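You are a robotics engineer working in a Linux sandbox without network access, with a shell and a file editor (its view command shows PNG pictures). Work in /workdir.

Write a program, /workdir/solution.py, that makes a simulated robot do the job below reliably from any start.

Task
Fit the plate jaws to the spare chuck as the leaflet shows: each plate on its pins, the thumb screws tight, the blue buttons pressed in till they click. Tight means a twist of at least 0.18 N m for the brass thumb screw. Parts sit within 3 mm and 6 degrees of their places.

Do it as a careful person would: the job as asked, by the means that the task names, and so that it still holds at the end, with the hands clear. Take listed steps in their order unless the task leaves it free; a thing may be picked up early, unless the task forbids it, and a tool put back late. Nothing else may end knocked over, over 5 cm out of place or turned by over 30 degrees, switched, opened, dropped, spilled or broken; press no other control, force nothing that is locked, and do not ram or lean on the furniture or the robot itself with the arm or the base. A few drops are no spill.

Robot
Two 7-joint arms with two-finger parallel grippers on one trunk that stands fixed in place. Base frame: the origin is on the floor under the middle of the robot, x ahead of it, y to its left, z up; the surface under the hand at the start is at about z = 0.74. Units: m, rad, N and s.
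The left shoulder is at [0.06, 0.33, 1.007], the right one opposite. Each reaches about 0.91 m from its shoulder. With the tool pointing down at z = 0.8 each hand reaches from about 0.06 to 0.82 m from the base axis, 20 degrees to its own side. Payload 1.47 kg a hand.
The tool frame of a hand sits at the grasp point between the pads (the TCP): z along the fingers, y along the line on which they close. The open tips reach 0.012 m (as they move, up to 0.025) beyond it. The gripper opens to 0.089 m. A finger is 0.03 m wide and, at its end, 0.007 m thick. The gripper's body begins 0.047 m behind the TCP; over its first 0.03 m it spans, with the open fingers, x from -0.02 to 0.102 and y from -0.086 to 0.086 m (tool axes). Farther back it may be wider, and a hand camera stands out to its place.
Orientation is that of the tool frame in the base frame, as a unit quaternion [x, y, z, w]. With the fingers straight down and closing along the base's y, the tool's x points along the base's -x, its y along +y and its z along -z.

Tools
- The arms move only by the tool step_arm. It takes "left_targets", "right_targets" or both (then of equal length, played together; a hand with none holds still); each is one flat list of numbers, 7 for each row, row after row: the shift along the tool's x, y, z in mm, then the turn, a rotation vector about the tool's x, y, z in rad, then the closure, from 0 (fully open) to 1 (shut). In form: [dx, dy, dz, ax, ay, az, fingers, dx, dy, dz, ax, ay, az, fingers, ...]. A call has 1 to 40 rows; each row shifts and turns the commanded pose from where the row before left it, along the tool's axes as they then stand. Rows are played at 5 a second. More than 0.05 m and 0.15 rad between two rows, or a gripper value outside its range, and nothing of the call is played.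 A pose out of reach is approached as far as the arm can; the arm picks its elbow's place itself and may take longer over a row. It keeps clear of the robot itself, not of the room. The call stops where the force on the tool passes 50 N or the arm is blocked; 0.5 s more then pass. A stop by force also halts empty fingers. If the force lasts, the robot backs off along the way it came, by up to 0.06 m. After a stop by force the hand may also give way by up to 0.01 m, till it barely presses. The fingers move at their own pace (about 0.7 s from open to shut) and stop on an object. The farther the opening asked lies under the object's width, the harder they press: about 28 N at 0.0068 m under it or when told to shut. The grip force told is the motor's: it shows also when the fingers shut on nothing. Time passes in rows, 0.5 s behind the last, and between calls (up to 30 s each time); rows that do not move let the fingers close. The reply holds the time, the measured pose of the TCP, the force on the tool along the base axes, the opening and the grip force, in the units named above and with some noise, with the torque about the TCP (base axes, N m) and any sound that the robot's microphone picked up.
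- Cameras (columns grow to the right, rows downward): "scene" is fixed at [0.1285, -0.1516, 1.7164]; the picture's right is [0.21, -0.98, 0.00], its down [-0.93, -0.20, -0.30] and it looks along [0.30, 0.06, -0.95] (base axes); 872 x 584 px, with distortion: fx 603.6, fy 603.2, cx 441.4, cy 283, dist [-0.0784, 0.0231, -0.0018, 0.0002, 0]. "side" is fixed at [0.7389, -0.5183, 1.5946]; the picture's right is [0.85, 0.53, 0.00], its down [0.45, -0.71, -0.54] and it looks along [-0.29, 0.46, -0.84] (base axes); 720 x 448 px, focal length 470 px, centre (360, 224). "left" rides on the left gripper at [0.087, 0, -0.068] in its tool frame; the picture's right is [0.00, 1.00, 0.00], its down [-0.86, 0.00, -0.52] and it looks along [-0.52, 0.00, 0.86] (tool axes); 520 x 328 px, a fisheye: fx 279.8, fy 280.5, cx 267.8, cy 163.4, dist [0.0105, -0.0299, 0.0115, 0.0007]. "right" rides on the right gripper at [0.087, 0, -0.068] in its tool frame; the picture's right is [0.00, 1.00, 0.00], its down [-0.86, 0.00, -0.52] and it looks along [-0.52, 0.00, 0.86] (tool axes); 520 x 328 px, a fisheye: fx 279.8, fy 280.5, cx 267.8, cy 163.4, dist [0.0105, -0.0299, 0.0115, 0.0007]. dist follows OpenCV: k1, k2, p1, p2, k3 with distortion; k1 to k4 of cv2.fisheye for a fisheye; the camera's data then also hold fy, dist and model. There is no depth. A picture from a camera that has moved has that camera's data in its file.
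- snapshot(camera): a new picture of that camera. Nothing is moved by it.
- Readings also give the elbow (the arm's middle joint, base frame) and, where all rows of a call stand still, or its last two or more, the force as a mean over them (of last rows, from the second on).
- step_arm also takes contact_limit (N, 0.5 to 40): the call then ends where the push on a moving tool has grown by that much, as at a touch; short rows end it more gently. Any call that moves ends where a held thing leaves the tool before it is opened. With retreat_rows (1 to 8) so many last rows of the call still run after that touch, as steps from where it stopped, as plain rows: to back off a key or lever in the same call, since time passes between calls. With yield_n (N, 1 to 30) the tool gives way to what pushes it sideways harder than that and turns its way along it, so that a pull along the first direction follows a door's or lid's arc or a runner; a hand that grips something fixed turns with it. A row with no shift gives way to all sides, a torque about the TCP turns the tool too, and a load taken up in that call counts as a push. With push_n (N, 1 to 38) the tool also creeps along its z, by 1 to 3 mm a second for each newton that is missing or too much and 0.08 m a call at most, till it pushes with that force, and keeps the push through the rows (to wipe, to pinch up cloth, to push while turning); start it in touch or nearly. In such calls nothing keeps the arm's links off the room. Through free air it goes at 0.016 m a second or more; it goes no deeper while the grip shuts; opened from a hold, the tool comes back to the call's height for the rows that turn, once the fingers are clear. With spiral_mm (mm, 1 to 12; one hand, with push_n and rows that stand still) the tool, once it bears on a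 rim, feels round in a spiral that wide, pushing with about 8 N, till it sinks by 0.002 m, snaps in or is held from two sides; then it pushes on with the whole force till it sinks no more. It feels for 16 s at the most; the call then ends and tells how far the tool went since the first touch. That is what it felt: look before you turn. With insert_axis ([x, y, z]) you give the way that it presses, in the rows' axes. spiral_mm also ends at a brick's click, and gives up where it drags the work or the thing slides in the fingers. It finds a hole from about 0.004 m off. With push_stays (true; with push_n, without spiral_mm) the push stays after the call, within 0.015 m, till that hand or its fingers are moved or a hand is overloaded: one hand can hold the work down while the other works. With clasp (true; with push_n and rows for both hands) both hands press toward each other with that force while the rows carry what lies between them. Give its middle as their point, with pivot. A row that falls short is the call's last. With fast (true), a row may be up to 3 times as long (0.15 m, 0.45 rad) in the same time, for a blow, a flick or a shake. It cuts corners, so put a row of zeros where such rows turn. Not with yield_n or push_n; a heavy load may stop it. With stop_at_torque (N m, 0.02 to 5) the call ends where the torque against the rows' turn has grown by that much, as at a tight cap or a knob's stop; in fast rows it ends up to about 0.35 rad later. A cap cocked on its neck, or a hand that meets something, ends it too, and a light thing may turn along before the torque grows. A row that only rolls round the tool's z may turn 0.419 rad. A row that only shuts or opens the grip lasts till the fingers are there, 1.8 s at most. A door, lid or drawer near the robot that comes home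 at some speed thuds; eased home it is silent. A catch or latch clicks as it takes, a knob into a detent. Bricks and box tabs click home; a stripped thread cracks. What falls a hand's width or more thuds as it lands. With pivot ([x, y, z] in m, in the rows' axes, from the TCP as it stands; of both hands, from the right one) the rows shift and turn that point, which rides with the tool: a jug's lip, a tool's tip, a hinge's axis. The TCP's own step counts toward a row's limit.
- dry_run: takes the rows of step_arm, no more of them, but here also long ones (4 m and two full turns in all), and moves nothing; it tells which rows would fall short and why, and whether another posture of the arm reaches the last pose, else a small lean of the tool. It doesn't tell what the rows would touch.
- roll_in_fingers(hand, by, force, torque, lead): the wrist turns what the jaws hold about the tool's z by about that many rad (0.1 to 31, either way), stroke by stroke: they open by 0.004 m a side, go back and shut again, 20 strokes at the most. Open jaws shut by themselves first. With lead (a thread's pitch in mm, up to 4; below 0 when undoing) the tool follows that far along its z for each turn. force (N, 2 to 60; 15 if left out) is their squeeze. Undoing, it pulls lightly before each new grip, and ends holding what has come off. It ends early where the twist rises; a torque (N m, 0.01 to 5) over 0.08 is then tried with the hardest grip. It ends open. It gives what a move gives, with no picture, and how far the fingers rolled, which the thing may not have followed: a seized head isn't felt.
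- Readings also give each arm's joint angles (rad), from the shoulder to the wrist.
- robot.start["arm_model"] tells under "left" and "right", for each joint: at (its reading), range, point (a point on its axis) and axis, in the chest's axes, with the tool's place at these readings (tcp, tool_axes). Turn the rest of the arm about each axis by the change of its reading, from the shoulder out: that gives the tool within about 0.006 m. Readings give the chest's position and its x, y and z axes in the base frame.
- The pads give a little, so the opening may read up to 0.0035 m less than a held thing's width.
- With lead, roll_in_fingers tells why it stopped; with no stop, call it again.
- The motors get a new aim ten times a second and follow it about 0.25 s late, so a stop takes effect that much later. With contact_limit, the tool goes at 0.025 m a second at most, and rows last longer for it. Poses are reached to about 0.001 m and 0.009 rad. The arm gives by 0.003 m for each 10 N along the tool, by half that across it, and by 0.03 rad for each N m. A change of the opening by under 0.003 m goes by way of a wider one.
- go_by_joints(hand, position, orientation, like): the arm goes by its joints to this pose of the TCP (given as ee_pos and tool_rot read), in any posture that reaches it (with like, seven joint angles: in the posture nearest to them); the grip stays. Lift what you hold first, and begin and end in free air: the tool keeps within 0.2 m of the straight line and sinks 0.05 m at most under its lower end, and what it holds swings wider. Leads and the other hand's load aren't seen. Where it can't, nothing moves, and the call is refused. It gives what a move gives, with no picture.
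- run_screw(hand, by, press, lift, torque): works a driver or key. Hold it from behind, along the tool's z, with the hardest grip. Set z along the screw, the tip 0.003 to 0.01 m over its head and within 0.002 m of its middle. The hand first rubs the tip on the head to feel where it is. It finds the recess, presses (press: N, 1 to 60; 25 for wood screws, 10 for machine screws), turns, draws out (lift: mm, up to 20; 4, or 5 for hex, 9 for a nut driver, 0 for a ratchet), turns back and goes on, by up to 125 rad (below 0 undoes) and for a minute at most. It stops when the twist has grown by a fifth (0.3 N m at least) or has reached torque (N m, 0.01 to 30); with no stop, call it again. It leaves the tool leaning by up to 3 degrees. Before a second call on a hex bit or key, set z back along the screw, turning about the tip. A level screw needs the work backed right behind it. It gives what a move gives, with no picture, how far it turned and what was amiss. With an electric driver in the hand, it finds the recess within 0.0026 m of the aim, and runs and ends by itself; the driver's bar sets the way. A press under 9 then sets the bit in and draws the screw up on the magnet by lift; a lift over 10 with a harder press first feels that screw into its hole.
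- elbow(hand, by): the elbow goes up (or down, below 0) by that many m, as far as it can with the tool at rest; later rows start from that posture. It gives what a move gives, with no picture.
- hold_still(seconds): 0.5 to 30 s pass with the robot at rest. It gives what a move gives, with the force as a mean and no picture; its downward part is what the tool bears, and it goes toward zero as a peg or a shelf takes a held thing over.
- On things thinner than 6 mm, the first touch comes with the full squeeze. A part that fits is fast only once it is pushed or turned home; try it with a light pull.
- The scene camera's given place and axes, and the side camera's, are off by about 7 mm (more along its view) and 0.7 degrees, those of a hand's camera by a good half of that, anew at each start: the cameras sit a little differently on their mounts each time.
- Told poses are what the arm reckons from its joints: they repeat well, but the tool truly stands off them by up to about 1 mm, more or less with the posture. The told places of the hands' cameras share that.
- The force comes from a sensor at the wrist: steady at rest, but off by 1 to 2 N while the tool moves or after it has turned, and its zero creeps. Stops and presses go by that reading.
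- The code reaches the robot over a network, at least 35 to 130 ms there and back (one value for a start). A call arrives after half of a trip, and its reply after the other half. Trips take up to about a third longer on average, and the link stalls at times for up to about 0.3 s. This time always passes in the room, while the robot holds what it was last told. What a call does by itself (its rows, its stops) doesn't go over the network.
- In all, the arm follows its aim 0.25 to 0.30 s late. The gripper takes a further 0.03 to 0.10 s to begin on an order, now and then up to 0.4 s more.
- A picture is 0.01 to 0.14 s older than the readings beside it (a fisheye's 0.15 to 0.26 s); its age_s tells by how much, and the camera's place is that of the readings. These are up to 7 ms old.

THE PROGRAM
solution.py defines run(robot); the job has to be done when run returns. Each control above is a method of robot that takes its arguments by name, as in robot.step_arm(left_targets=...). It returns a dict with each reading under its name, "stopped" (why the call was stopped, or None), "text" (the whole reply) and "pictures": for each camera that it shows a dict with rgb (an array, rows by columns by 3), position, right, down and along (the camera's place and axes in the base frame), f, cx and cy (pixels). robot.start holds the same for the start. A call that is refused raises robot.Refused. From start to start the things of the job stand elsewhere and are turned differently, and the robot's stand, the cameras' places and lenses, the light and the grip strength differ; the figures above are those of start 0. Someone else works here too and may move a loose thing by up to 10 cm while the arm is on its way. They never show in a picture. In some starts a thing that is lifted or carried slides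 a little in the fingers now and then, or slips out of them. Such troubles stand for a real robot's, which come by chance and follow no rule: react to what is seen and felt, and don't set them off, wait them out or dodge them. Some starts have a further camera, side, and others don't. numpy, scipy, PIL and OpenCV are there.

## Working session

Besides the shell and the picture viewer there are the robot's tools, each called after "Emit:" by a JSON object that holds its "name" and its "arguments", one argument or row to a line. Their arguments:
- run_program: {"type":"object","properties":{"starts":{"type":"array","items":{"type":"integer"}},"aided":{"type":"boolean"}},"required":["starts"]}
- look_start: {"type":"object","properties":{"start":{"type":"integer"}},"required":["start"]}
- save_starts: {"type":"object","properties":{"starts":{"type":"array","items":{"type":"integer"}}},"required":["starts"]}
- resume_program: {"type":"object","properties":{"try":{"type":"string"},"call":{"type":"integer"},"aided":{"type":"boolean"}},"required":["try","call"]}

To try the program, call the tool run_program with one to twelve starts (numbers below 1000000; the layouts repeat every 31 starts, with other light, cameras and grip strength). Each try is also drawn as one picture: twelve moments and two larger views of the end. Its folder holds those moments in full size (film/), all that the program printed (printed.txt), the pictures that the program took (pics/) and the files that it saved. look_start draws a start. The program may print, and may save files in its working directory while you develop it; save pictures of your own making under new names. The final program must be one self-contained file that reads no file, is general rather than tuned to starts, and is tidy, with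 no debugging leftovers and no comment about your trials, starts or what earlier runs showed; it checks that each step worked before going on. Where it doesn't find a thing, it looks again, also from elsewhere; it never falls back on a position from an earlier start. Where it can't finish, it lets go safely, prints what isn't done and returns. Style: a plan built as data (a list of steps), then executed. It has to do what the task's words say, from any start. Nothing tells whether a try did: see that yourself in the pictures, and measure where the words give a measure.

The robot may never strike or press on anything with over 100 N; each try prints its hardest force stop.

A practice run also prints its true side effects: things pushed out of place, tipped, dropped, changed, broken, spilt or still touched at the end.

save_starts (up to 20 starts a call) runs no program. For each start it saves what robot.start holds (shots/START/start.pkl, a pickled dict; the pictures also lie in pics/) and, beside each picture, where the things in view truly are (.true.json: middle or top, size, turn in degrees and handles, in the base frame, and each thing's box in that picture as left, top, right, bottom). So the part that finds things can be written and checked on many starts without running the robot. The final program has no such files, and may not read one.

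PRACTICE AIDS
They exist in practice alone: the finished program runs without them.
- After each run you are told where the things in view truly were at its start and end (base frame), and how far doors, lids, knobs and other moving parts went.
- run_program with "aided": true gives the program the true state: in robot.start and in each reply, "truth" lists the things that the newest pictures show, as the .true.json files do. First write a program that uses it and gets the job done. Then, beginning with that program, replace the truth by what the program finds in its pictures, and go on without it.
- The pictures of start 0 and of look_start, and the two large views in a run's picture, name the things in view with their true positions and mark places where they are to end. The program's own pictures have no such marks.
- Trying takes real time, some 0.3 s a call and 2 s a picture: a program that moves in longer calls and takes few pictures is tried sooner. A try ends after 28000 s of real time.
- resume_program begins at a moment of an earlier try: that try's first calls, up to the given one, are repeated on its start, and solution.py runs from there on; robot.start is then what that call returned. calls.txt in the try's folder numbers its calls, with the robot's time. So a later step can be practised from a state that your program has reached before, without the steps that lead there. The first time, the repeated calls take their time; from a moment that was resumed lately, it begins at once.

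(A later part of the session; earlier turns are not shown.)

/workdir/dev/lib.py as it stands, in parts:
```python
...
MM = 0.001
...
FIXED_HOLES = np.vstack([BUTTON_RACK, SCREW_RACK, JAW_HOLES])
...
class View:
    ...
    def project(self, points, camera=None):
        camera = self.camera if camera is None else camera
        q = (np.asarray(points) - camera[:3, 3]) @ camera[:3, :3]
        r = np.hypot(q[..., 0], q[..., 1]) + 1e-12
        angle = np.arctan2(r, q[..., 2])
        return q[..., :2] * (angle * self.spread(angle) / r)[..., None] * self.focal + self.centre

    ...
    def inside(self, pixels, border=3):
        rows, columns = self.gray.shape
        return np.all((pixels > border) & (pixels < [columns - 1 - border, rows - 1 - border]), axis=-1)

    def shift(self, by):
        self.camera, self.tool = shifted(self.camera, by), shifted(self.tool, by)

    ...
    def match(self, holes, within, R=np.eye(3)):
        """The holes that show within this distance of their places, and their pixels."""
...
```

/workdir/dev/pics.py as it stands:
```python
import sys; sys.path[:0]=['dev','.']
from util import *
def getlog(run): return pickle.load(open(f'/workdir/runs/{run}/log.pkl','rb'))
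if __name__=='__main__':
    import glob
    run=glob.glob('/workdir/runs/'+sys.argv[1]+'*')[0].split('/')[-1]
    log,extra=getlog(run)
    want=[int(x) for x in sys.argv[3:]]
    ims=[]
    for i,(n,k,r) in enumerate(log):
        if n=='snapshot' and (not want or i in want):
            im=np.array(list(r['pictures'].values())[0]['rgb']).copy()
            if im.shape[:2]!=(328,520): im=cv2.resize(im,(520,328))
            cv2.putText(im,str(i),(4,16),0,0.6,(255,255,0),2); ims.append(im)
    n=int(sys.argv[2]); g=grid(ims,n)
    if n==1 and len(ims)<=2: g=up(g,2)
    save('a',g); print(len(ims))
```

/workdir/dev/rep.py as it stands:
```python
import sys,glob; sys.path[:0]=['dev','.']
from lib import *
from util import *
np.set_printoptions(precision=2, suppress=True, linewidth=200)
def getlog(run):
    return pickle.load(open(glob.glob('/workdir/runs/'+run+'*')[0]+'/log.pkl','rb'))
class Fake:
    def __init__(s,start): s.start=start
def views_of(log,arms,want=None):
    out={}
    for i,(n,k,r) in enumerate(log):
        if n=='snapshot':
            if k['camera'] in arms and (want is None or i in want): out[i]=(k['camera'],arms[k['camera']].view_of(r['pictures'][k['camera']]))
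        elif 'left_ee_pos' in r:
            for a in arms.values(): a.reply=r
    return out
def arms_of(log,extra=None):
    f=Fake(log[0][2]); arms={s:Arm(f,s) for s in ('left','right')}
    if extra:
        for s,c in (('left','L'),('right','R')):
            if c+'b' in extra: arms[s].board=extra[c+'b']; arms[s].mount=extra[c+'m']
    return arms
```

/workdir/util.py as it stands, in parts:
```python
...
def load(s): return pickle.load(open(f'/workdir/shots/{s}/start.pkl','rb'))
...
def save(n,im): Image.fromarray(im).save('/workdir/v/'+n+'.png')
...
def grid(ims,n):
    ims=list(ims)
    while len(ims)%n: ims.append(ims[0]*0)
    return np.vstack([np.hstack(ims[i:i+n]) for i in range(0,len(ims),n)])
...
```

View /workdir/v/a.png

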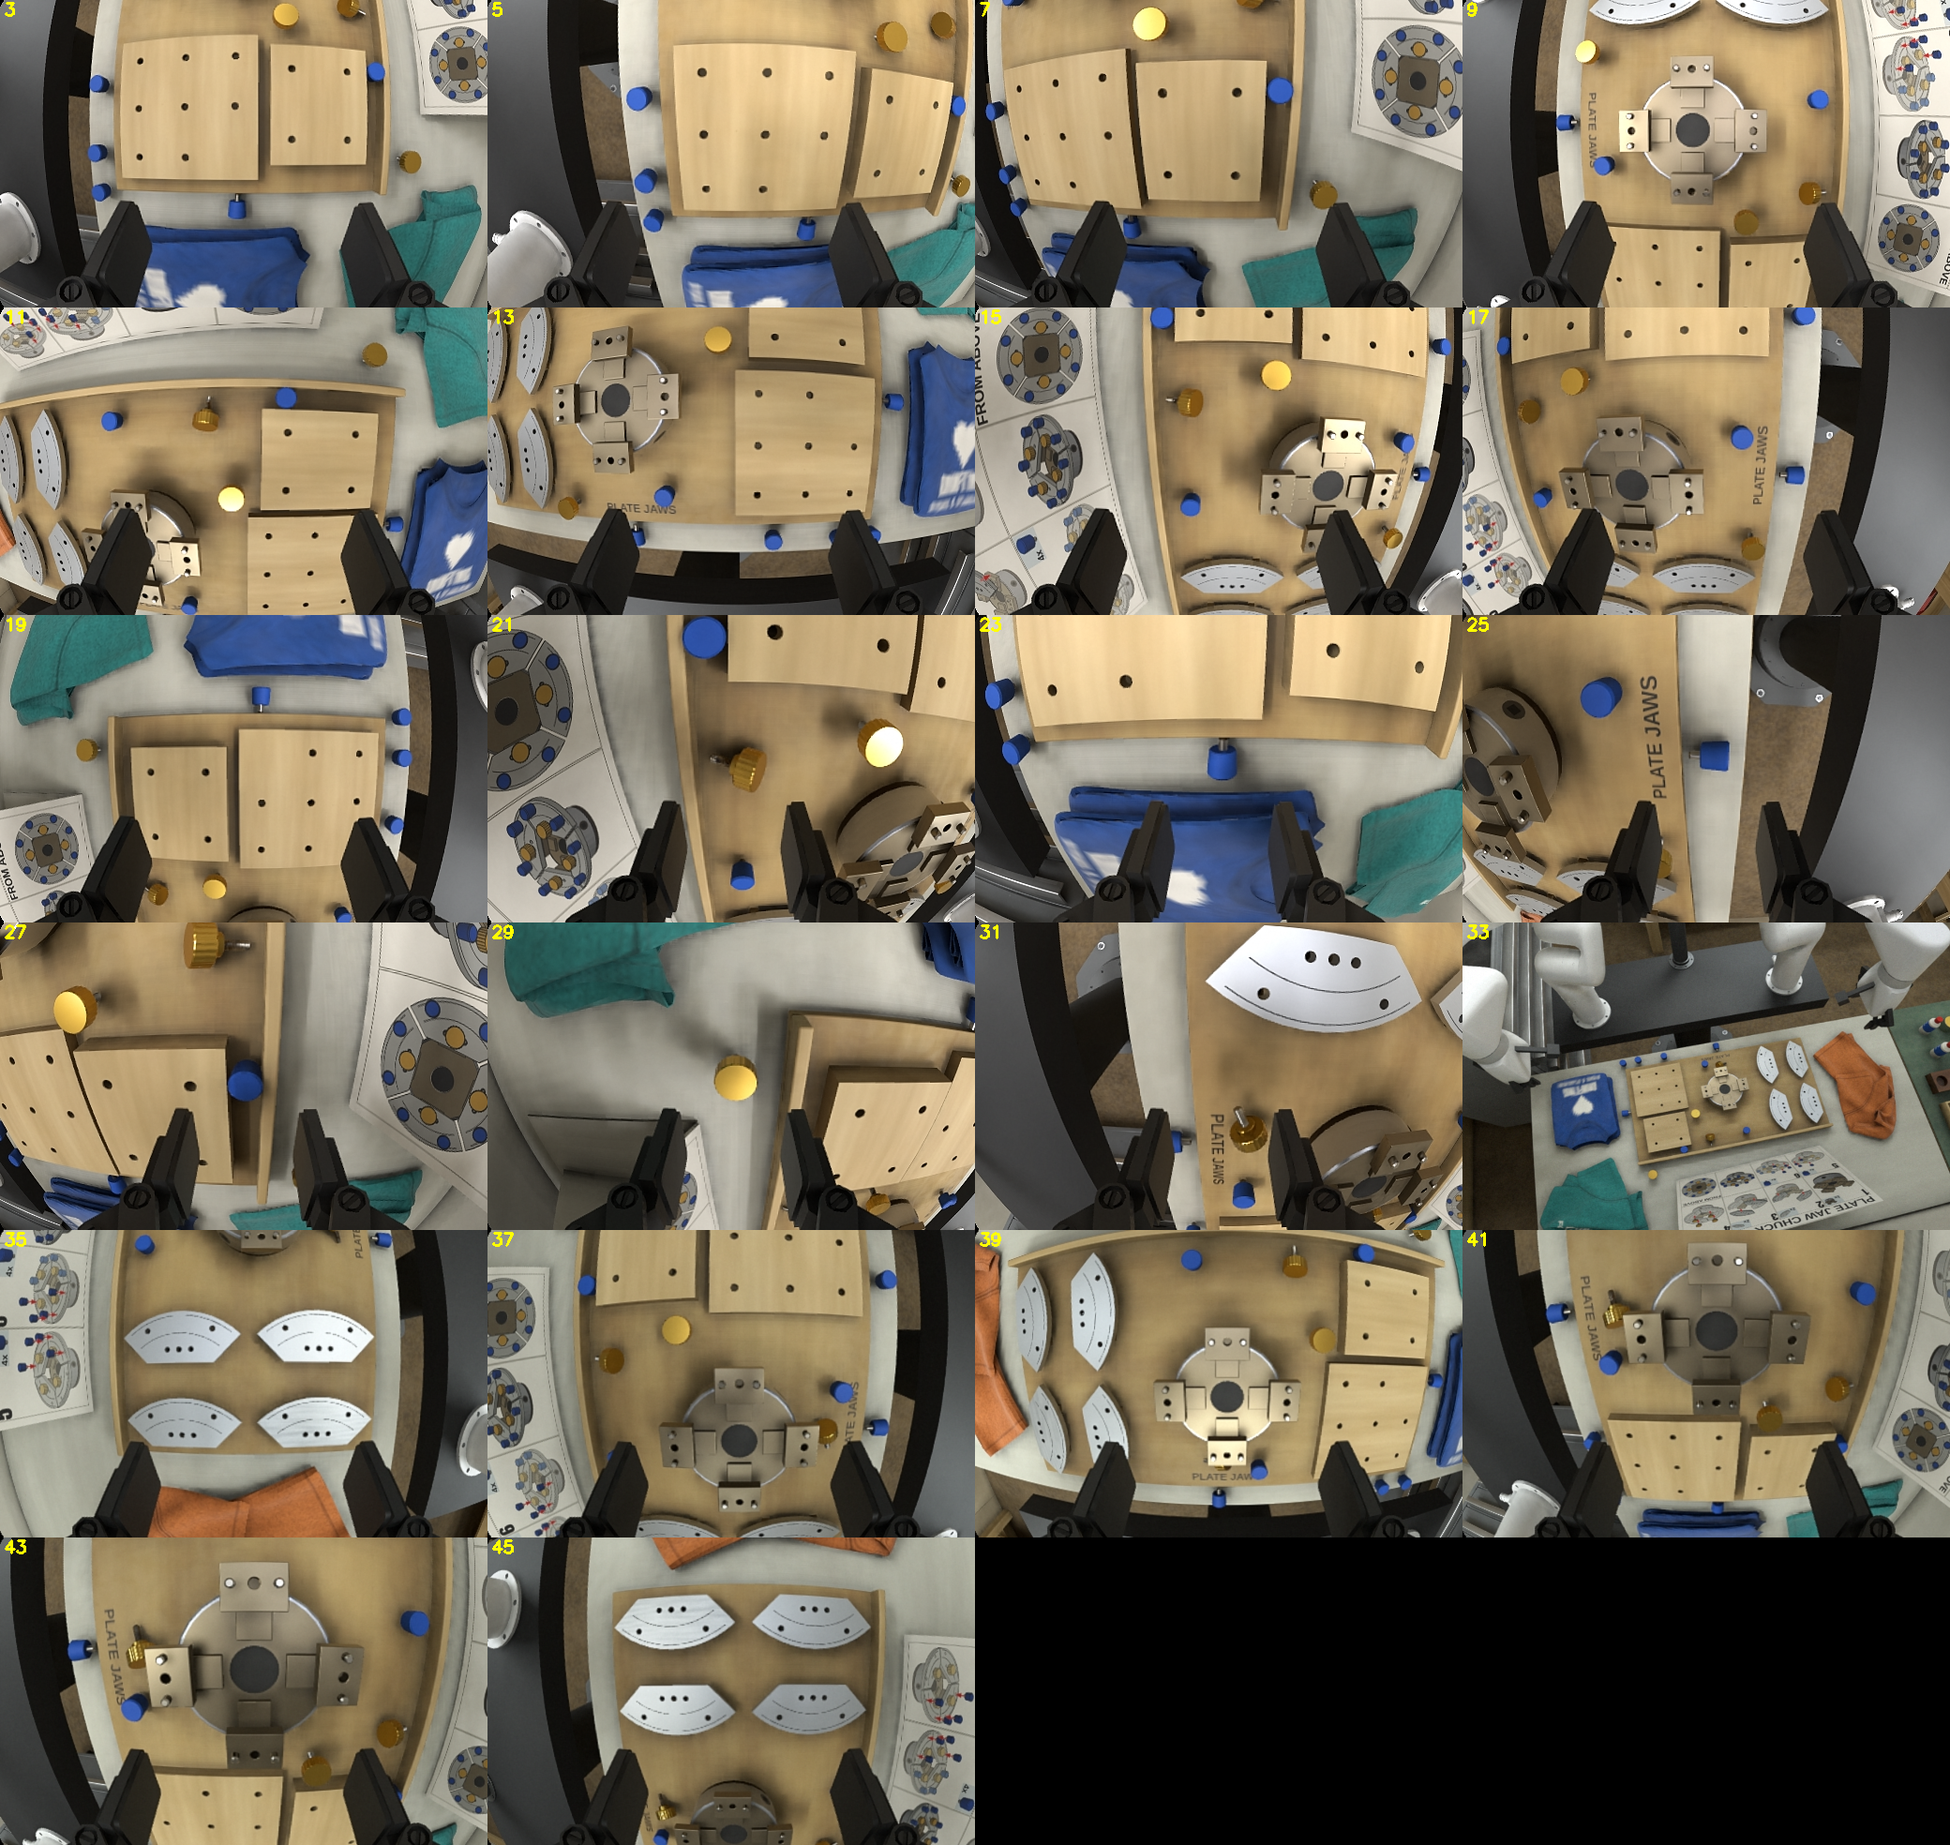

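```bash
cd /workdir && cat > dev/data.py <<'EOF'
from rep import *
RUNS=sorted(x.split('/')[-1] for x in glob.glob('/workdir/runs/02[34]_*'))
def dataset(run):
    """views (calibrated as in the run), truth in the board frame"""
    import os
    f='/workdir/dev/cache_%s.pkl'%run
    log,ex=pickle.load(open('/workdir/runs/%s/log.pkl'%run,'rb'))
    arms=arms_of(log,ex); V=views_of(log,arms)
    nR,nL=ex['nR'],ex['nL']
    right=[v for i,(s,v) in V.items() if i<nR]; close=[v for i,(s,v) in V.items() if nR<=i<nL]; left=[v for i,(s,v) in V.items() if i>=nL]
    for v in right+left+close:
        kept,px=v.match(FIXED_HOLES,3*MM)
        if len(kept)>=2:
            H=FIXED_HOLES[kept,:3]
            v.shift(least_squares(lambda x:np.r_[(v.project(H-x*MM)-px).ravel(),x*0.4],np.zeros(3),loss='soft_l1',f_scale=0.3).x*MM)
    P=np.array([t['centre'] for t in ex['things'] if 'plate' in t['name']])[:4]
    c=np.r_[P.mean(0)[:2]-[0.0117,0.1912+0.0006],0.74]
    T=[dict(kind='screw' if 'screw' in t['name'] else 'button',p=np.array(t['centre'])-c,tilt=t['tilt'],yaw=t['yaw']) for t in ex['things'] if 'plate' not in t['name']]
    return right,close,left,T,arms
def crop(v,p,half=0.03,size=96,img=None):
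    uv=v.project(p); r=half/np.linalg.norm(p-v.eye)*v.focal[0]
    if not v.inside(uv,0.3*r): return None
    M=np.array([[2*r/size,0,uv[0]-r],[0,2*r/size,uv[1]-r]])
    return cv2.warpAffine(v.rgb if img is None else img,M,(size,size),flags=cv2.INTER_CUBIC|cv2.WARP_INVERSE_MAP)
EOF
cat > dev/t8.py <<'EOF'
from data import *
ims=[]
for run in RUNS:
    right,close,left,T,arms=dataset(run)
    row=[]
    for t in T:
        if t['kind']=='screw':
            cs=[c for c in (crop(v,t['p']) for v in close+right[::2]+left[::2]) if c is not None]
            row+=(cs+[np.zeros((96,96,3),np.uint8)]*5)[:5]
    ims+=row[:20]
save('a',grid(ims,20))
EOF
cd dev && python3 t8.py
```

```text
(no output)
```

View /workdir/v/a.png

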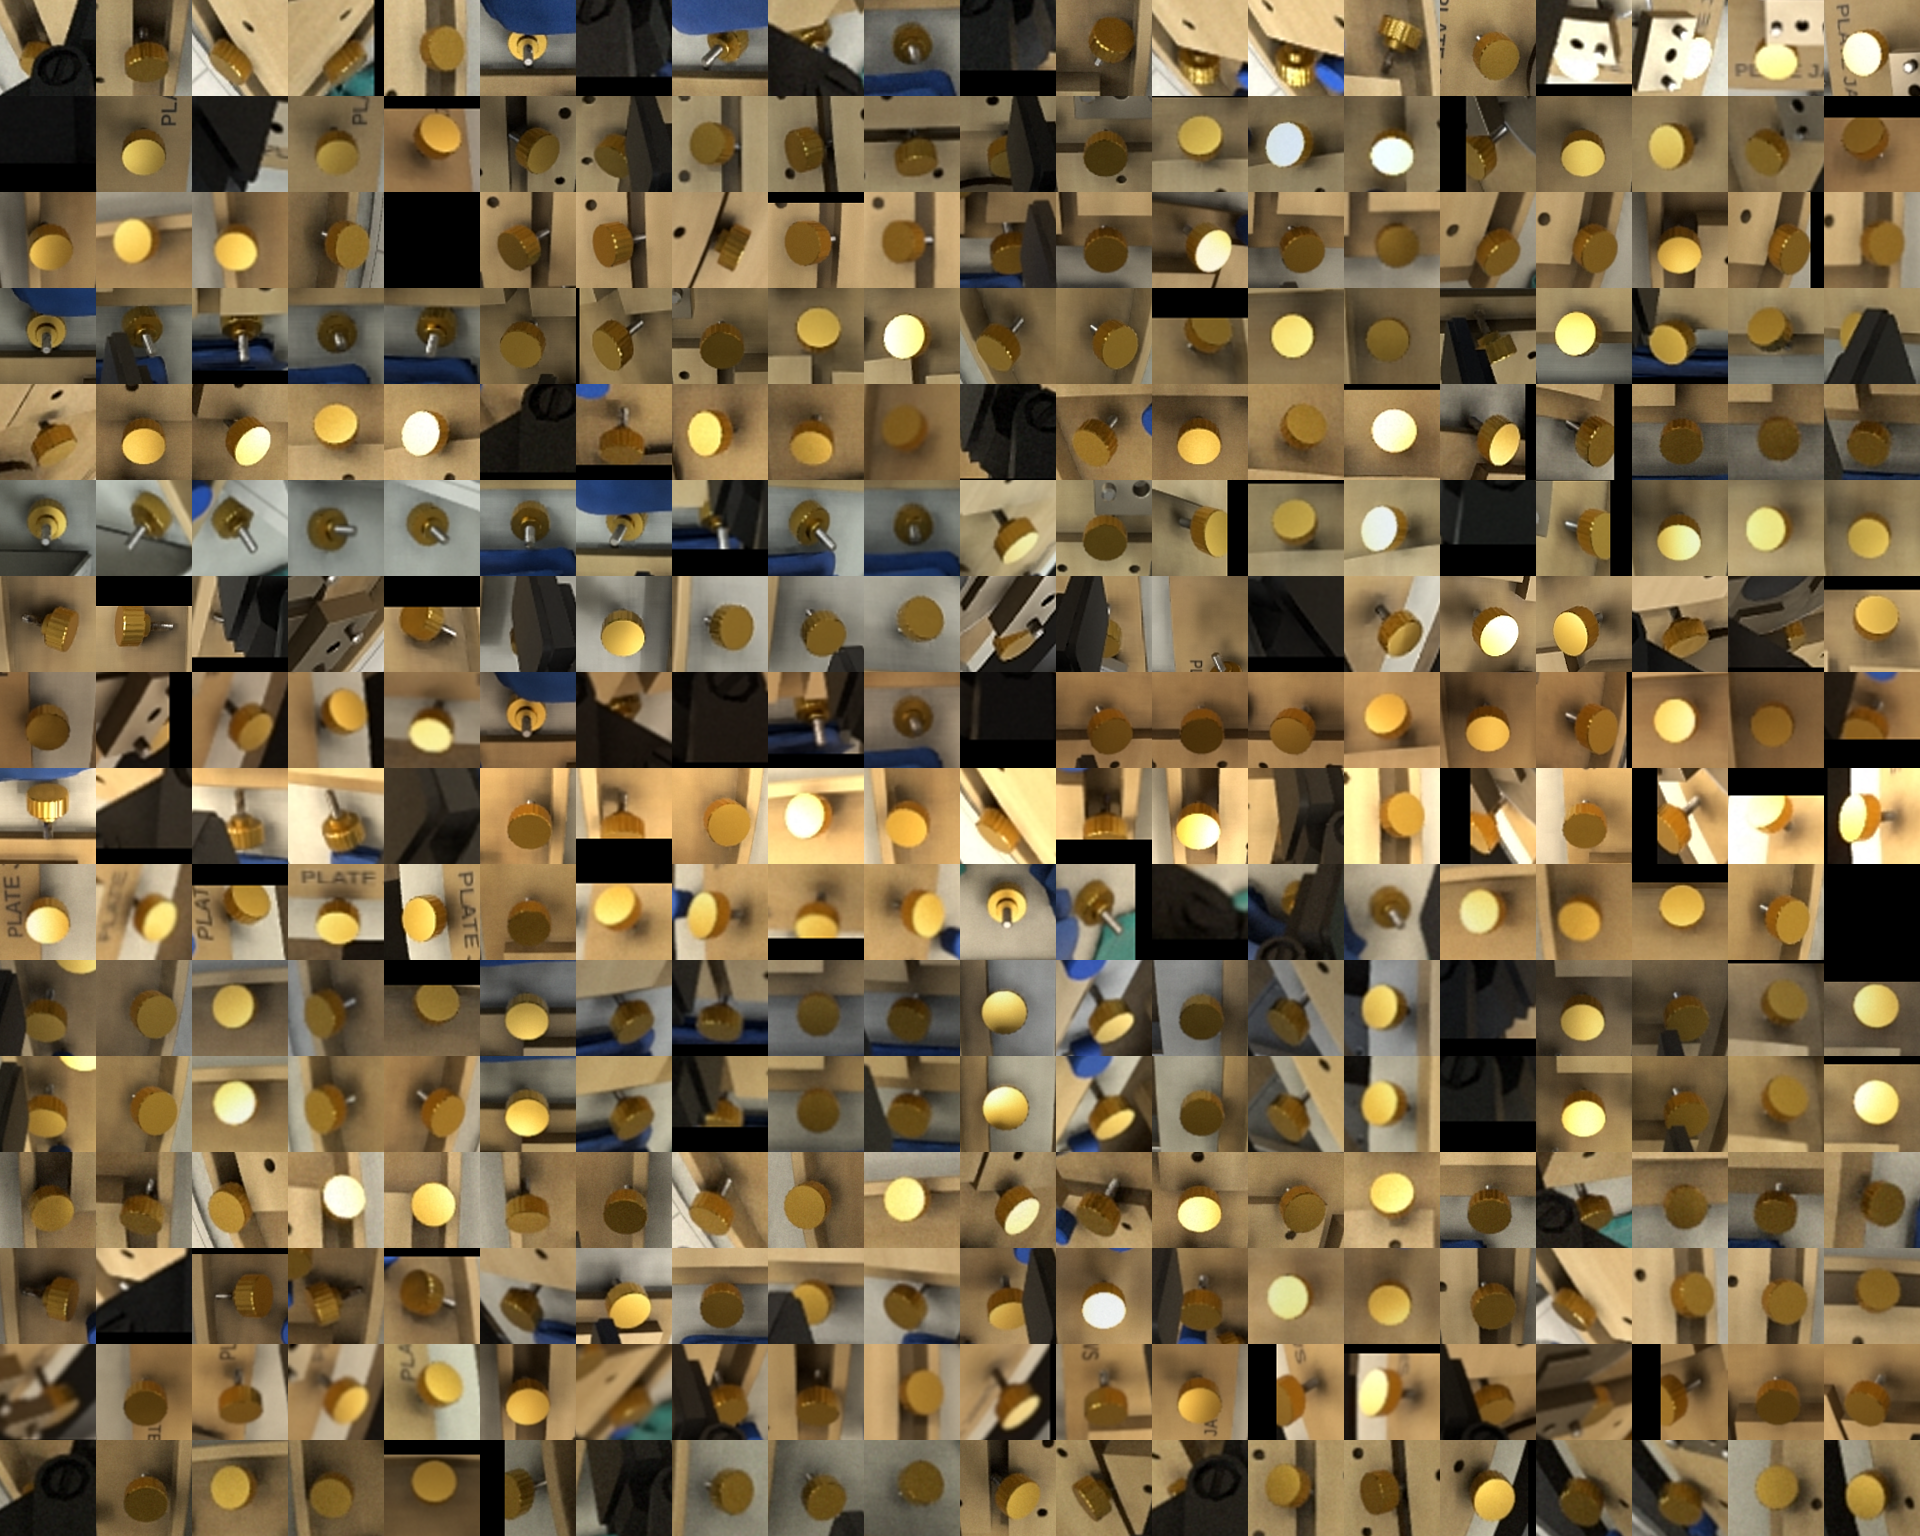

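```bash
cd /workdir && cat > dev/t9.py <<'EOF'
from data import *
import matplotlib; matplotlib.use('Agg')
EOF
cd dev; python3 t9.py; cat > t9.py <<'EOF'
from data import *
G=np.array([[x,y,12] for x in range(-130,160,10) for y in range(-100,110,10) if np.hypot(x,y)>90]+[[x,y,24.6] for x in range(-115,20,10) for y in range(-255,-115,10)])*MM
def feats(rgb,c=6):
    L=np.log(rgb.astype(np.float32)+c); return np.stack([(L[...,0]+L[...,1])/2-L[...,2],L[...,0]-L[...,1],L.mean(-1)],-1)
for run in RUNS:
    right,close,left,T,arms=dataset(run)
    for name,VV in (('R',right+close),('L',left)):
        W=[];out=''
        cols={'screw':[],'button':[],'shirt':[]}
        for v in VV:
            uv=v.project(G); uv=uv[v.inside(uv)&(uv[:,1]<200)].astype(int)
            if len(uv)>30: W.append(np.median(feats(v.rgb[uv[:,1],uv[:,0]]),0))
            for t in T:
                if t['tilt']<5:
                    uv=v.project(t['p']+[0,0,0.017 if t['kind']=='screw' else 0.013])
                    if v.inside(uv) and uv[1]<200:
                        c=v.rgb[int(uv[1]),int(uv[0])]
                        if c.max()<235: cols[t['kind']].append(feats(c))
            uv=v.project(np.array([[30,-380,20],[-20,-350,20],[40,-350,20]])*MM)
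            for u in uv:
                if v.inside(u) and u[1]<200: cols['shirt'].append(feats(v.rgb[int(u[1]),int(u[0])]))
        w=np.median(W,0)
        print(run[4:].ljust(8),name,'wood',w,np.std(W,0),*[(k,np.median(c,0)-w,np.round(np.std(c,0),2)) for k,c in cols.items() if c][:3])
EOF
python3 t9.py | sed 's/array//g; s/, dtype=float32//g; s/  */ /g'
```

```text
start0 R wood [0.41 0.15 5.04] [0.03 0.01 0.1 ] ('screw', ([ 0.6 , 0.09, -0.44]), ([0.06, 0.02, 0.19])) ('button', ([-1.33, -0.66, -0.4 ]), ([0.05, 0.05, 0.11])) ('shirt', ([-1.14, -0.56, -0.62]), ([0.05, 0.04, 0.12]))
start0 L wood [0.45 0.17 4.93] [0.02 0.01 0.05] ('screw', ([ 0.64, 0.09, -0.65]), ([0., 0., 0.])) ('button', ([-1.4 , -0.7 , -0.37]), ([0.03, 0.03, 0.08])) ('shirt', ([-1.69, -1.07, -1.66]), ([0., 0., 0.]))
start2 R wood [0.38 0.14 4.76] [0.03 0.02 0.11] ('screw', ([0.46, 0.02, 0.17]), ([0.15, 0.06, 0.41])) ('button', ([-1.32, -0.65, -0.35]), ([0.04, 0.04, 0.12])) ('shirt', ([-1.16, -0.57, -0.57]), ([0.07, 0.06, 0.05]))
start2 L wood [0.53 0.24 4.74] [0.02 0.01 0.07] ('screw', ([ 0.53, 0.06, -0.24]), ([0.05, 0.03, 0.32])) ('button', ([-1.38, -0.68, -0.37]), ([0.05, 0.06, 0.09])) ('shirt', ([-1.15, -0.54, -1.01]), ([0., 0., 0.]))
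start35 R wood [0.45 0.18 4.98] [0.04 0.01 0.13] ('screw', ([ 0.67, 0.12, -0.73]), ([0.06, 0.01, 0.18])) ('button', ([-1.25, -0.59, -0.4 ]), ([0.05, 0.05, 0.12])) ('shirt', ([-1.11, -0.54, -0.64]), ([0.05, 0.04, 0.05]))
start35 L wood [0.47 0.17 4.82] [0.02 0.01 0.04] ('screw', ([ 0.65, 0.1 , -0.67]), ([0.02, 0. , 0.02])) ('button', ([-1.37, -0.68, -0.27]), ([0.05, 0.05, 0.09])) ('shirt', ([-1.75, -1.11, -1.72]), ([0., 0., 0.]))
start6 R wood [0.43 0.15 4.79] [0.02 0.01 0.12] ('screw', ([ 0.59, 0.09, -0.35]), ([0.1 , 0.03, 0.29])) ('button', ([-1.31, -0.63, -0.31]), ([0.05, 0.04, 0.15])) ('shirt', ([-1.15, -0.58, -0.62]), ([0.04, 0.05, 0.1 ]))
start6 L wood [0.56 0.25 4.62] [0.01 0.01 0.04] ('screw', ([ 0.52, 0.08, -0.18]), ([0.1 , 0.03, 0.29])) ('button', ([-1.34, -0.64, -0.22]), ([0.04, 0.05, 0.05])) ('shirt', ([-1.81, -1.25, -1.76]), ([0., 0., 0.]))
start103 R wood [0.47 0.18 4.95] [0.03 0.01 0.09] ('screw', ([ 0.61, 0.1 , -0.38]), ([0.09, 0.02, 0.34])) ('button', ([-1.3 , -0.62, -0.43]), ([0.05, 0.06, 0.11])) ('shirt', ([-1.1 , -0.5 , -0.52]), ([0.07, 0.07, 0.08]))
start103 L wood [0.53 0.21 4.68] [0.02 0.01 0.07] ('screw', ([ 0.57, 0.08, -0.27]), ([0.3 , 0.08, 0.35])) ('button', ([-1.38, -0.69, -0.3 ]), ([0.05, 0.06, 0.09])) ('shirt', ([-1.2 , -0.58, -0.57]), ([0.03, 0.01, 0.22]))
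start143 R wood [0.35 0.1 5.07] [0.04 0.01 0.12] ('screw', ([ 0.56, 0.08, -0.39]), ([0.08, 0.03, 0.31])) ('button', ([-1.27, -0.63, -0.45]), ([0.05, 0.05, 0.11])) ('shirt', ([-1.13, -0.55, -0.62]), ([0.06, 0.05, 0.13]))
start143 L wood [0.39 0.13 4.95] [0.02 0. 0.09] ('screw', ([ 0.6 , 0.07, -0.24]), ([0.08, 0.03, 0.2 ])) ('button', ([-1.29, -0.63, -0.27]), ([0.06, 0.06, 0.07])) ('shirt', ([-1.55, -0.93, -1.59]), ([0., 0., 0.]))
start175 R wood [0.41 0.16 5.07] [0.04 0.02 0.14] ('screw', ([ 0.56, 0.09, -0.29]), ([0.16, 0.02, 0.23])) ('button', ([-1.3 , -0.63, -0.37]), ([0.05, 0.05, 0.14])) ('shirt', ([-1.11, -0.53, -0.54]), ([0.05, 0.05, 0.05]))
start175 L wood [0.44 0.14 4.87] [0.01 0.01 0.05] ('screw', ([ 0.24, 0.02, -0.01]), ([0.35, 0.08, 0.16])) ('button', ([-1.37, -0.7 , -0.31]), ([0.07, 0.07, 0.11])) ('shirt', ([-1.89, -1.28, -1.74]), ([0., 0., 0.]))
start207 R wood [0.57 0.26 4.77] [0.03 0.01 0.14] ('screw', ([ 0.62, 0.1 , -0.41]), ([0.08, 0.01, 0.27])) ('button', ([-1.35, -0.65, -0.29]), ([0.06, 0.06, 0.12])) ('shirt', ([-1.15, -0.55, -0.51]), ([0.05, 0.04, 0.1 ]))
start207 L wood [0.56 0.24 4.75] [0.02 0.01 0.04] ('screw', ([ 0.61, 0.08, -0.35]), ([0.06, 0.02, 0.26])) ('button', ([-1.38, -0.68, -0.28]), ([0.05, 0.05, 0.07])) ('shirt', ([-1.09, -0.49, -0.71]), ([0., 0., 0.]))
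start242 R wood [0.53 0.18 5.28] [0.07 0.08 0.14] ('screw', ([ 0.62, 0.13, -0.46]), ([0.08, 0.02, 0.23])) ('button', ([-1.28, -0.6 , -0.44]), ([0.25, 0.14, 0.13])) ('shirt', ([-1.09, -0.47, -0.56]), ([0.06, 0.05, 0.09]))
start242 L wood [0.51 0.19 5.11] [0.02 0.01 0.05] ('screw', ([ 0.61, 0.09, -0.4 ]), ([0.04, 0.02, 0.18])) ('button', ([-1.38, -0.7 , -0.38]), ([0.06, 0.06, 0.1 ]))
start275 R wood [0.52 0.21 5.09] [0.04 0.01 0.13] ('screw', ([ 0.59, 0.07, -0.24]), ([0.13, 0.03, 0.43])) ('button', ([-1.28, -0.61, -0.42]), ([0.12, 0.09, 0.13])) ('shirt', ([-1.13, -0.52, -0.61]), ([0.05, 0.05, 0.11]))
start275 L wood [0.53 0.2 5. ] [0.01 0. 0.04] ('screw', ([ 0.6 , 0.07, -0.29]), ([0.06, 0.02, 0.17])) ('button', ([-1.32, -0.63, -0.3 ]), ([0.05, 0.05, 0.09])) ('shirt', ([-1.5 , -0.84, -1.47]), ([0., 0., 0.]))
start293 R wood [0.33 0.13 4.87] [0.02 0.01 0.12] ('screw', ([ 0.6 , 0.1 , -0.38]), ([0.11, 0.04, 0.45])) ('button', ([-1.28, -0.61, -0.37]), ([0.05, 0.06, 0.11])) ('shirt', ([-1.14, -0.57, -0.58]), ([0.05, 0.04, 0.12]))
start293 L wood [0.4 0.16 4.74] [0.01 0.01 0.04] ('screw', ([ 0.56, 0.08, -0.35]), ([0.04, 0.02, 0.13])) ('button', ([-1.35, -0.68, -0.31]), ([0.05, 0.06, 0.08])) ('shirt', ([-1.97, -1.14, -1.94]), ([0., 0., 0.]))
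start324 R wood [0.47 0.16 5.01] [0.03 0.01 0.11] ('screw', ([ 0.64, 0.11, -0.47]), ([0.07, 0.01, 0.27])) ('button', ([-1.26, -0.59, -0.39]), ([0.05, 0.06, 0.13])) ('shirt', ([-1.13, -0.54, -0.52]), ([0.06, 0.05, 0.11]))
start324 L wood [0.54 0.21 4.89] [0.01 0.01 0.06] ('screw', ([ 0.58, 0.08, -0.3 ]), ([0.04, 0.01, 0.13])) ('button', ([-1.33, -0.64, -0.3 ]), ([0.04, 0.04, 0.09]))
start363 R wood [0.47 0.18 4.91] [0.03 0.01 0.15] ('screw', ([ 0.56, 0.09, -0.3 ]), ([0.12, 0.03, 0.43])) ('button', ([-1.29, -0.61, -0.29]), ([0.06, 0.06, 0.14])) ('shirt', ([-1.17, -0.6 , -0.55]), ([0.08, 0.07, 0.03]))
start363 L wood [0.43 0.17 4.87] [0.01 0. 0.04] ('screw', ([ 0.58, 0.09, -0.33]), ([0.06, 0.01, 0.16])) ('button', ([-1.32, -0.66, -0.27]), ([0.05, 0.05, 0.09])) ('shirt', ([-1.12, -0.51, -0.95]), ([0., 0., 0.]))
start38 R wood [0.45 0.18 4.99] [0.03 0.01 0.13] ('screw', ([ 0.6 , 0.09, -0.36]), ([0.26, 0.1 , 0.42])) ('button', ([-1.25, -0.59, -0.33]), ([0.19, 0.12, 0.26])) ('shirt', ([-1.13, -0.55, -0.67]), ([0.07, 0.06, 0.11]))
start38 L wood [0.43 0.16 4.94] [0.01 0. 0.05] ('screw', ([ 0.59, 0.09, -0.41]), ([0.01, 0.01, 0.05])) ('button', ([-1.33, -0.66, -0.3 ]), ([0.05, 0.05, 0.07])) ('shirt', ([-1.1 , -0.51, -0.76]), ([0., 0., 0.]))
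start402 R wood [0.55 0.22 4.92] [0.04 0.01 0.13] ('screw', ([ 0.55, 0.07, -0.27]), ([0.1 , 0.03, 0.35])) ('button', ([-1.32, -0.64, -0.37]), ([0.05, 0.05, 0.15])) ('shirt', ([-1.15, -0.54, -0.53]), ([0.05, 0.05, 0.05]))
start402 L wood [0.49 0.15 4.89] [0.01 0.01 0.06] ('screw', ([ 0.55, 0.07, -0.34]), ([0.05, 0.02, 0.29])) ('button', ([-1.38, -0.68, -0.34]), ([0.06, 0.06, 0.08]))
start71 R wood [0.5 0.18 4.69] [0.02 0.01 0.12] ('screw', ([ 0.55, 0.07, -0.34]), ([0.09, 0.02, 0.26])) ('button', ([-1.32, -0.63, -0.26]), ([0.05, 0.06, 0.1 ])) ('shirt', ([-1.12, -0.54, -0.48]), ([0.07, 0.07, 0.08]))
start71 L wood [0.55 0.22 4.66] [0.01 0.01 0.06] ('screw', ([ 0.61, 0.07, -0.28]), ([0.07, 0.02, 0.14])) ('button', ([-1.37, -0.68, -0.32]), ([0.06, 0.06, 0.12])) ('shirt', ([-1.21, -0.6 , -1. ]), ([0., 0., 0.]))Traceback (most recent call last):
  File "/workdir/dev/t9.py", line 2, in <module>
    import matplotlib; matplotlib.use('Agg')
    ^^^^^^^^^^^^^^^^^
ModuleNotFoundError: No module named 'matplotlib'
```

```bash
cd /workdir/dev; cat > t10.py <<'EOF'
from data import *
from t9h import *
ims=[]
for run,idx in (('024_start143',(8,9,11)),('024_start242',(2,8,9)),('024_start324',(0,3,9)),('023_start0',(8,10,11))):
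    right,close,left,T,arms=dataset(run); VV=right+close; w=wood(right)
    for i in idx:
        v=VV[min(i,len(VV)-1)]; f=feats(cv2.GaussianBlur(v.rgb,(0,0),0.7))-w
        br=np.clip((f[...,0]-0.12)/0.3,0,1)*np.clip((0.35-(f[...,1]-0.15*f[...,0]))/0.2,0,1)
        bl=np.clip((-f[...,0]-0.7)/0.7,0,1)**2*np.clip((0.3-abs(f[...,1]-0.5*f[...,0]))/0.15,0,1)
        hi=np.clip((f[...,2]-0.15)/0.3,0,1)
        ims+=[v.rgb,(np.stack([br,bl,hi*0.6],-1)*255).astype(np.uint8)]
save('a',grid(ims,4))
EOF
cat > t9h.py <<'EOF'
from data import *
G=np.array([[x,y,12] for x in range(-130,160,10) for y in range(-100,110,10) if np.hypot(x,y)>90]+[[x,y,24.6] for x in range(-115,20,10) for y in range(-255,-115,10)])*MM
def feats(rgb,c=6):
    L=np.log(rgb.astype(np.float32)+c); return np.stack([(L[...,0]+L[...,1])/2-L[...,2],L[...,0]-L[...,1],L.mean(-1)],-1)
def wood(VV):
    W=[]
    for v in VV:
        uv=v.project(G); uv=uv[v.inside(uv)&(uv[:,1]<200)].astype(int)
        if len(uv)>30: W.append(np.median(feats(v.rgb[uv[:,1],uv[:,0]]),0))
    return np.median(W,0)
EOF
python3 t10.py
```

```text
(no output)
```

View /workdir/v/a.png

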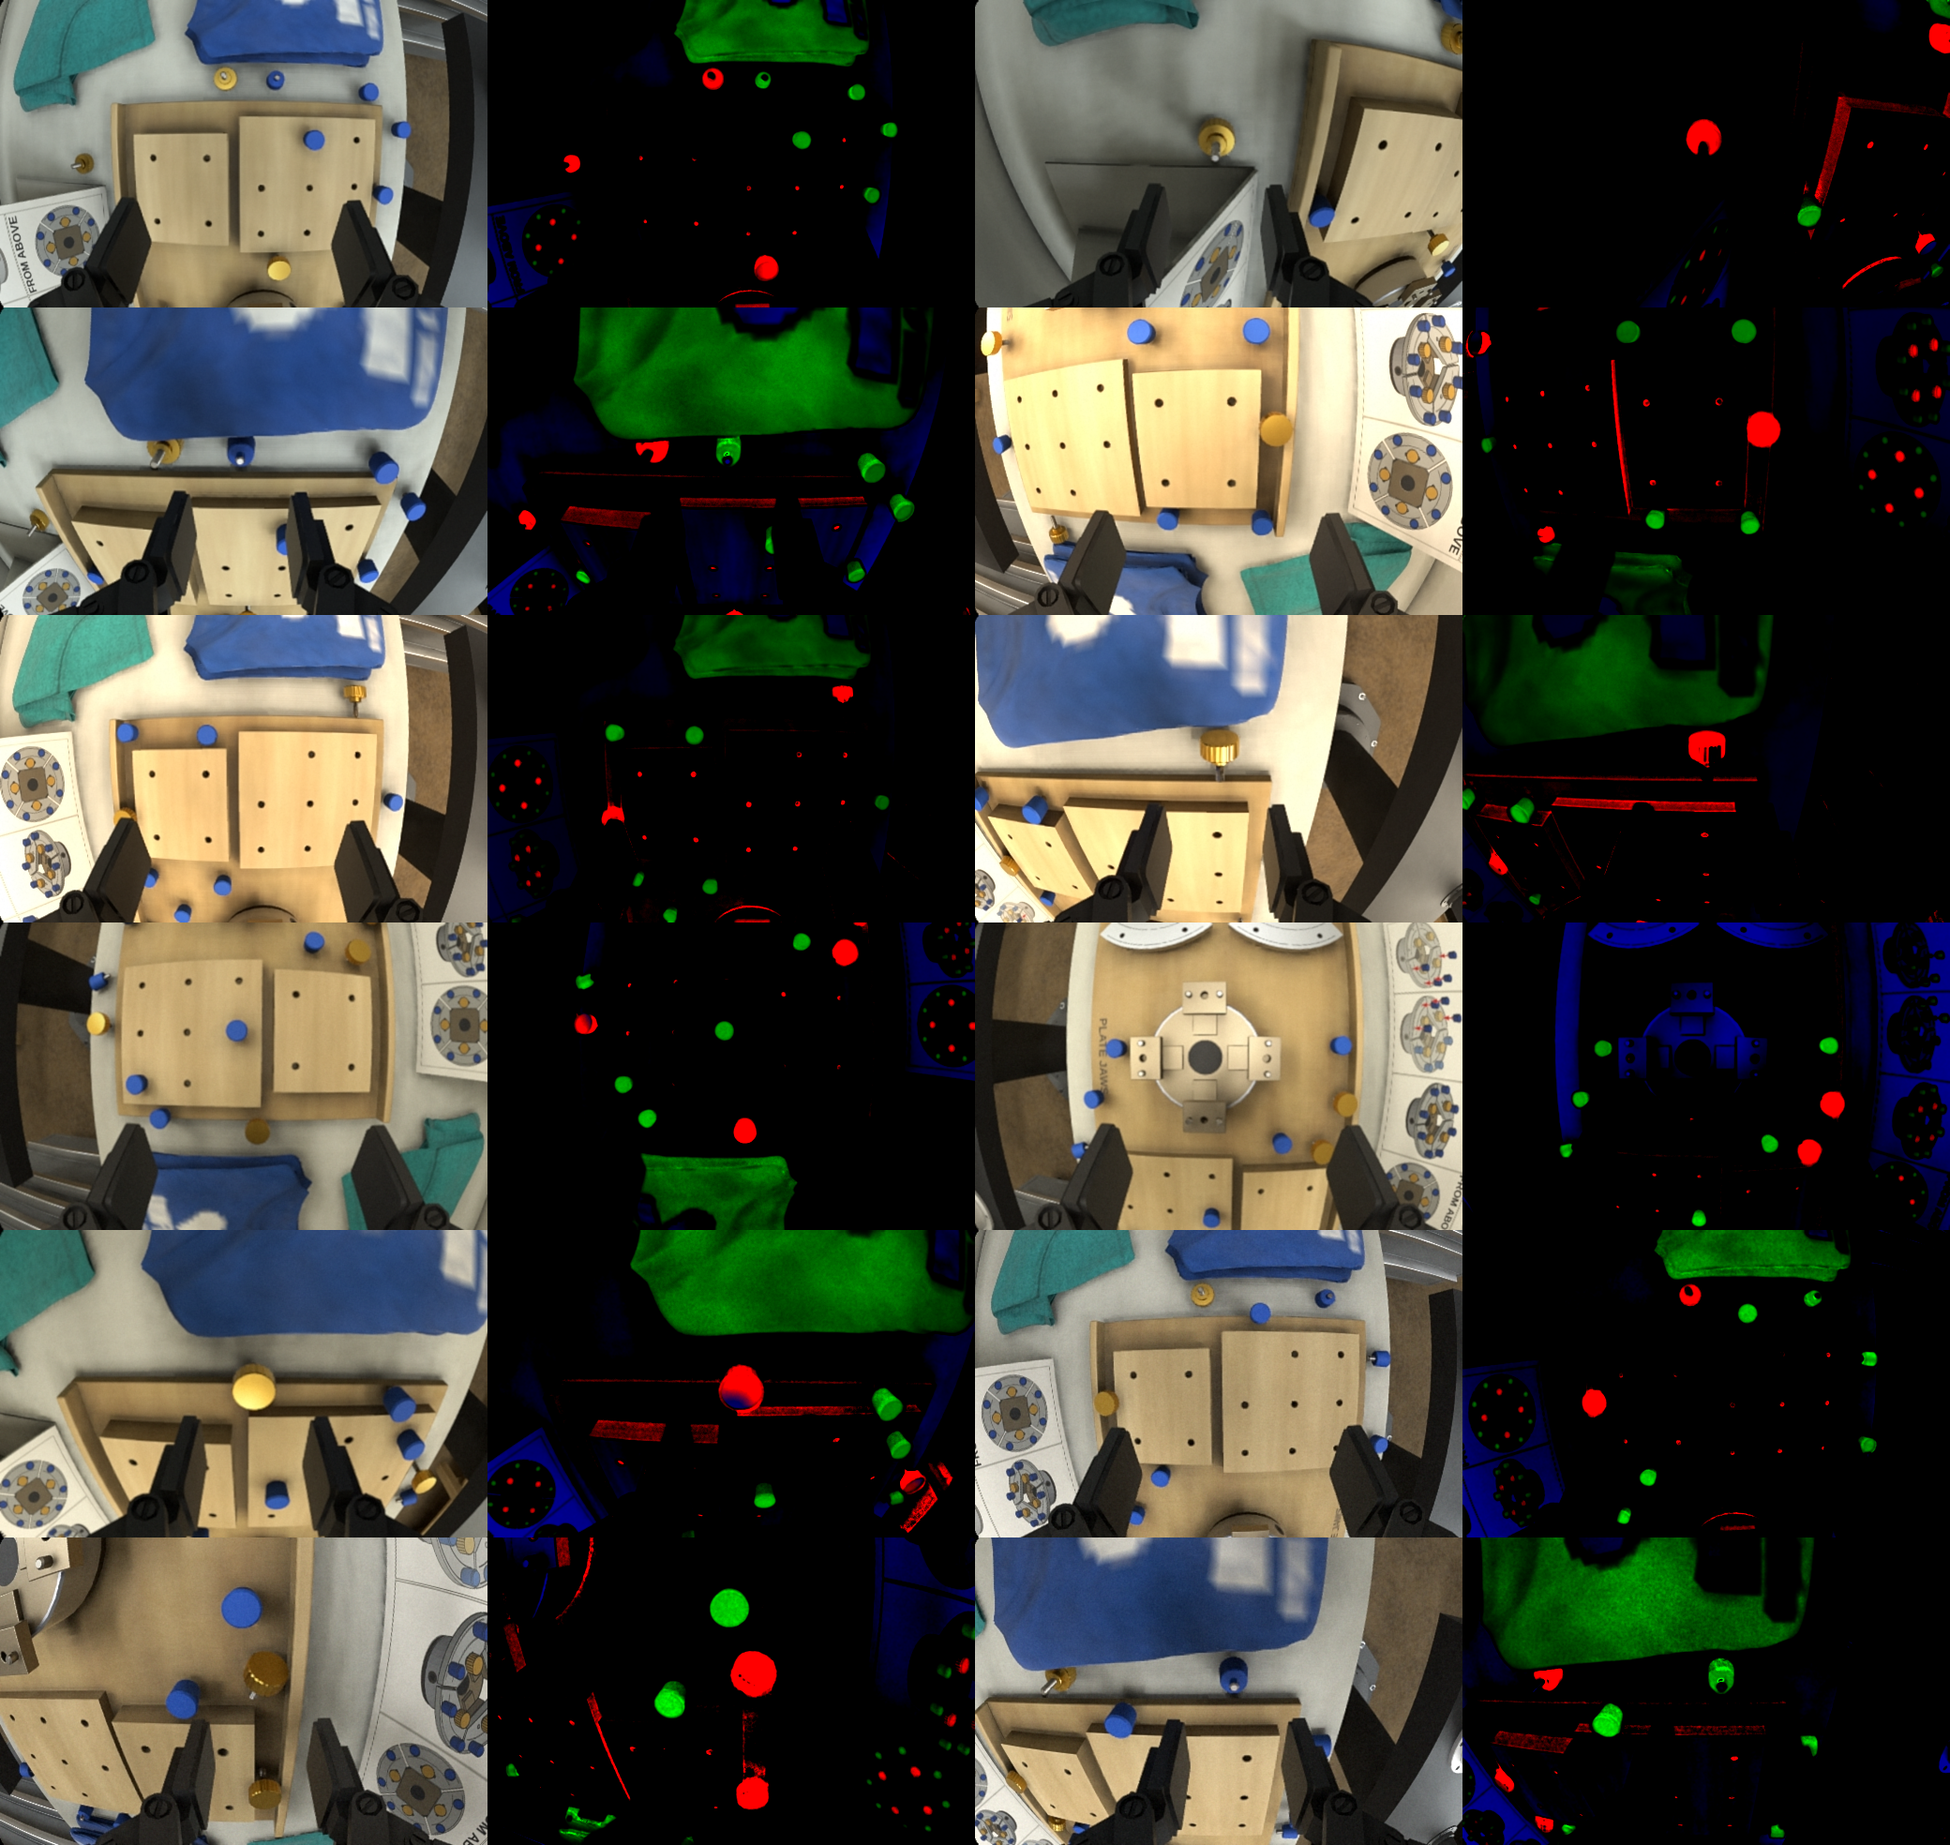

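```bash
cd /workdir && python3 dev/pics.py 009 4 && python3 dev/pics.py 022 4 && cp v/a.png v/b.png && python3 dev/pics.py 009 3 28 31 33 36 38 41 43 46 48
```

```text
17
18
1
```

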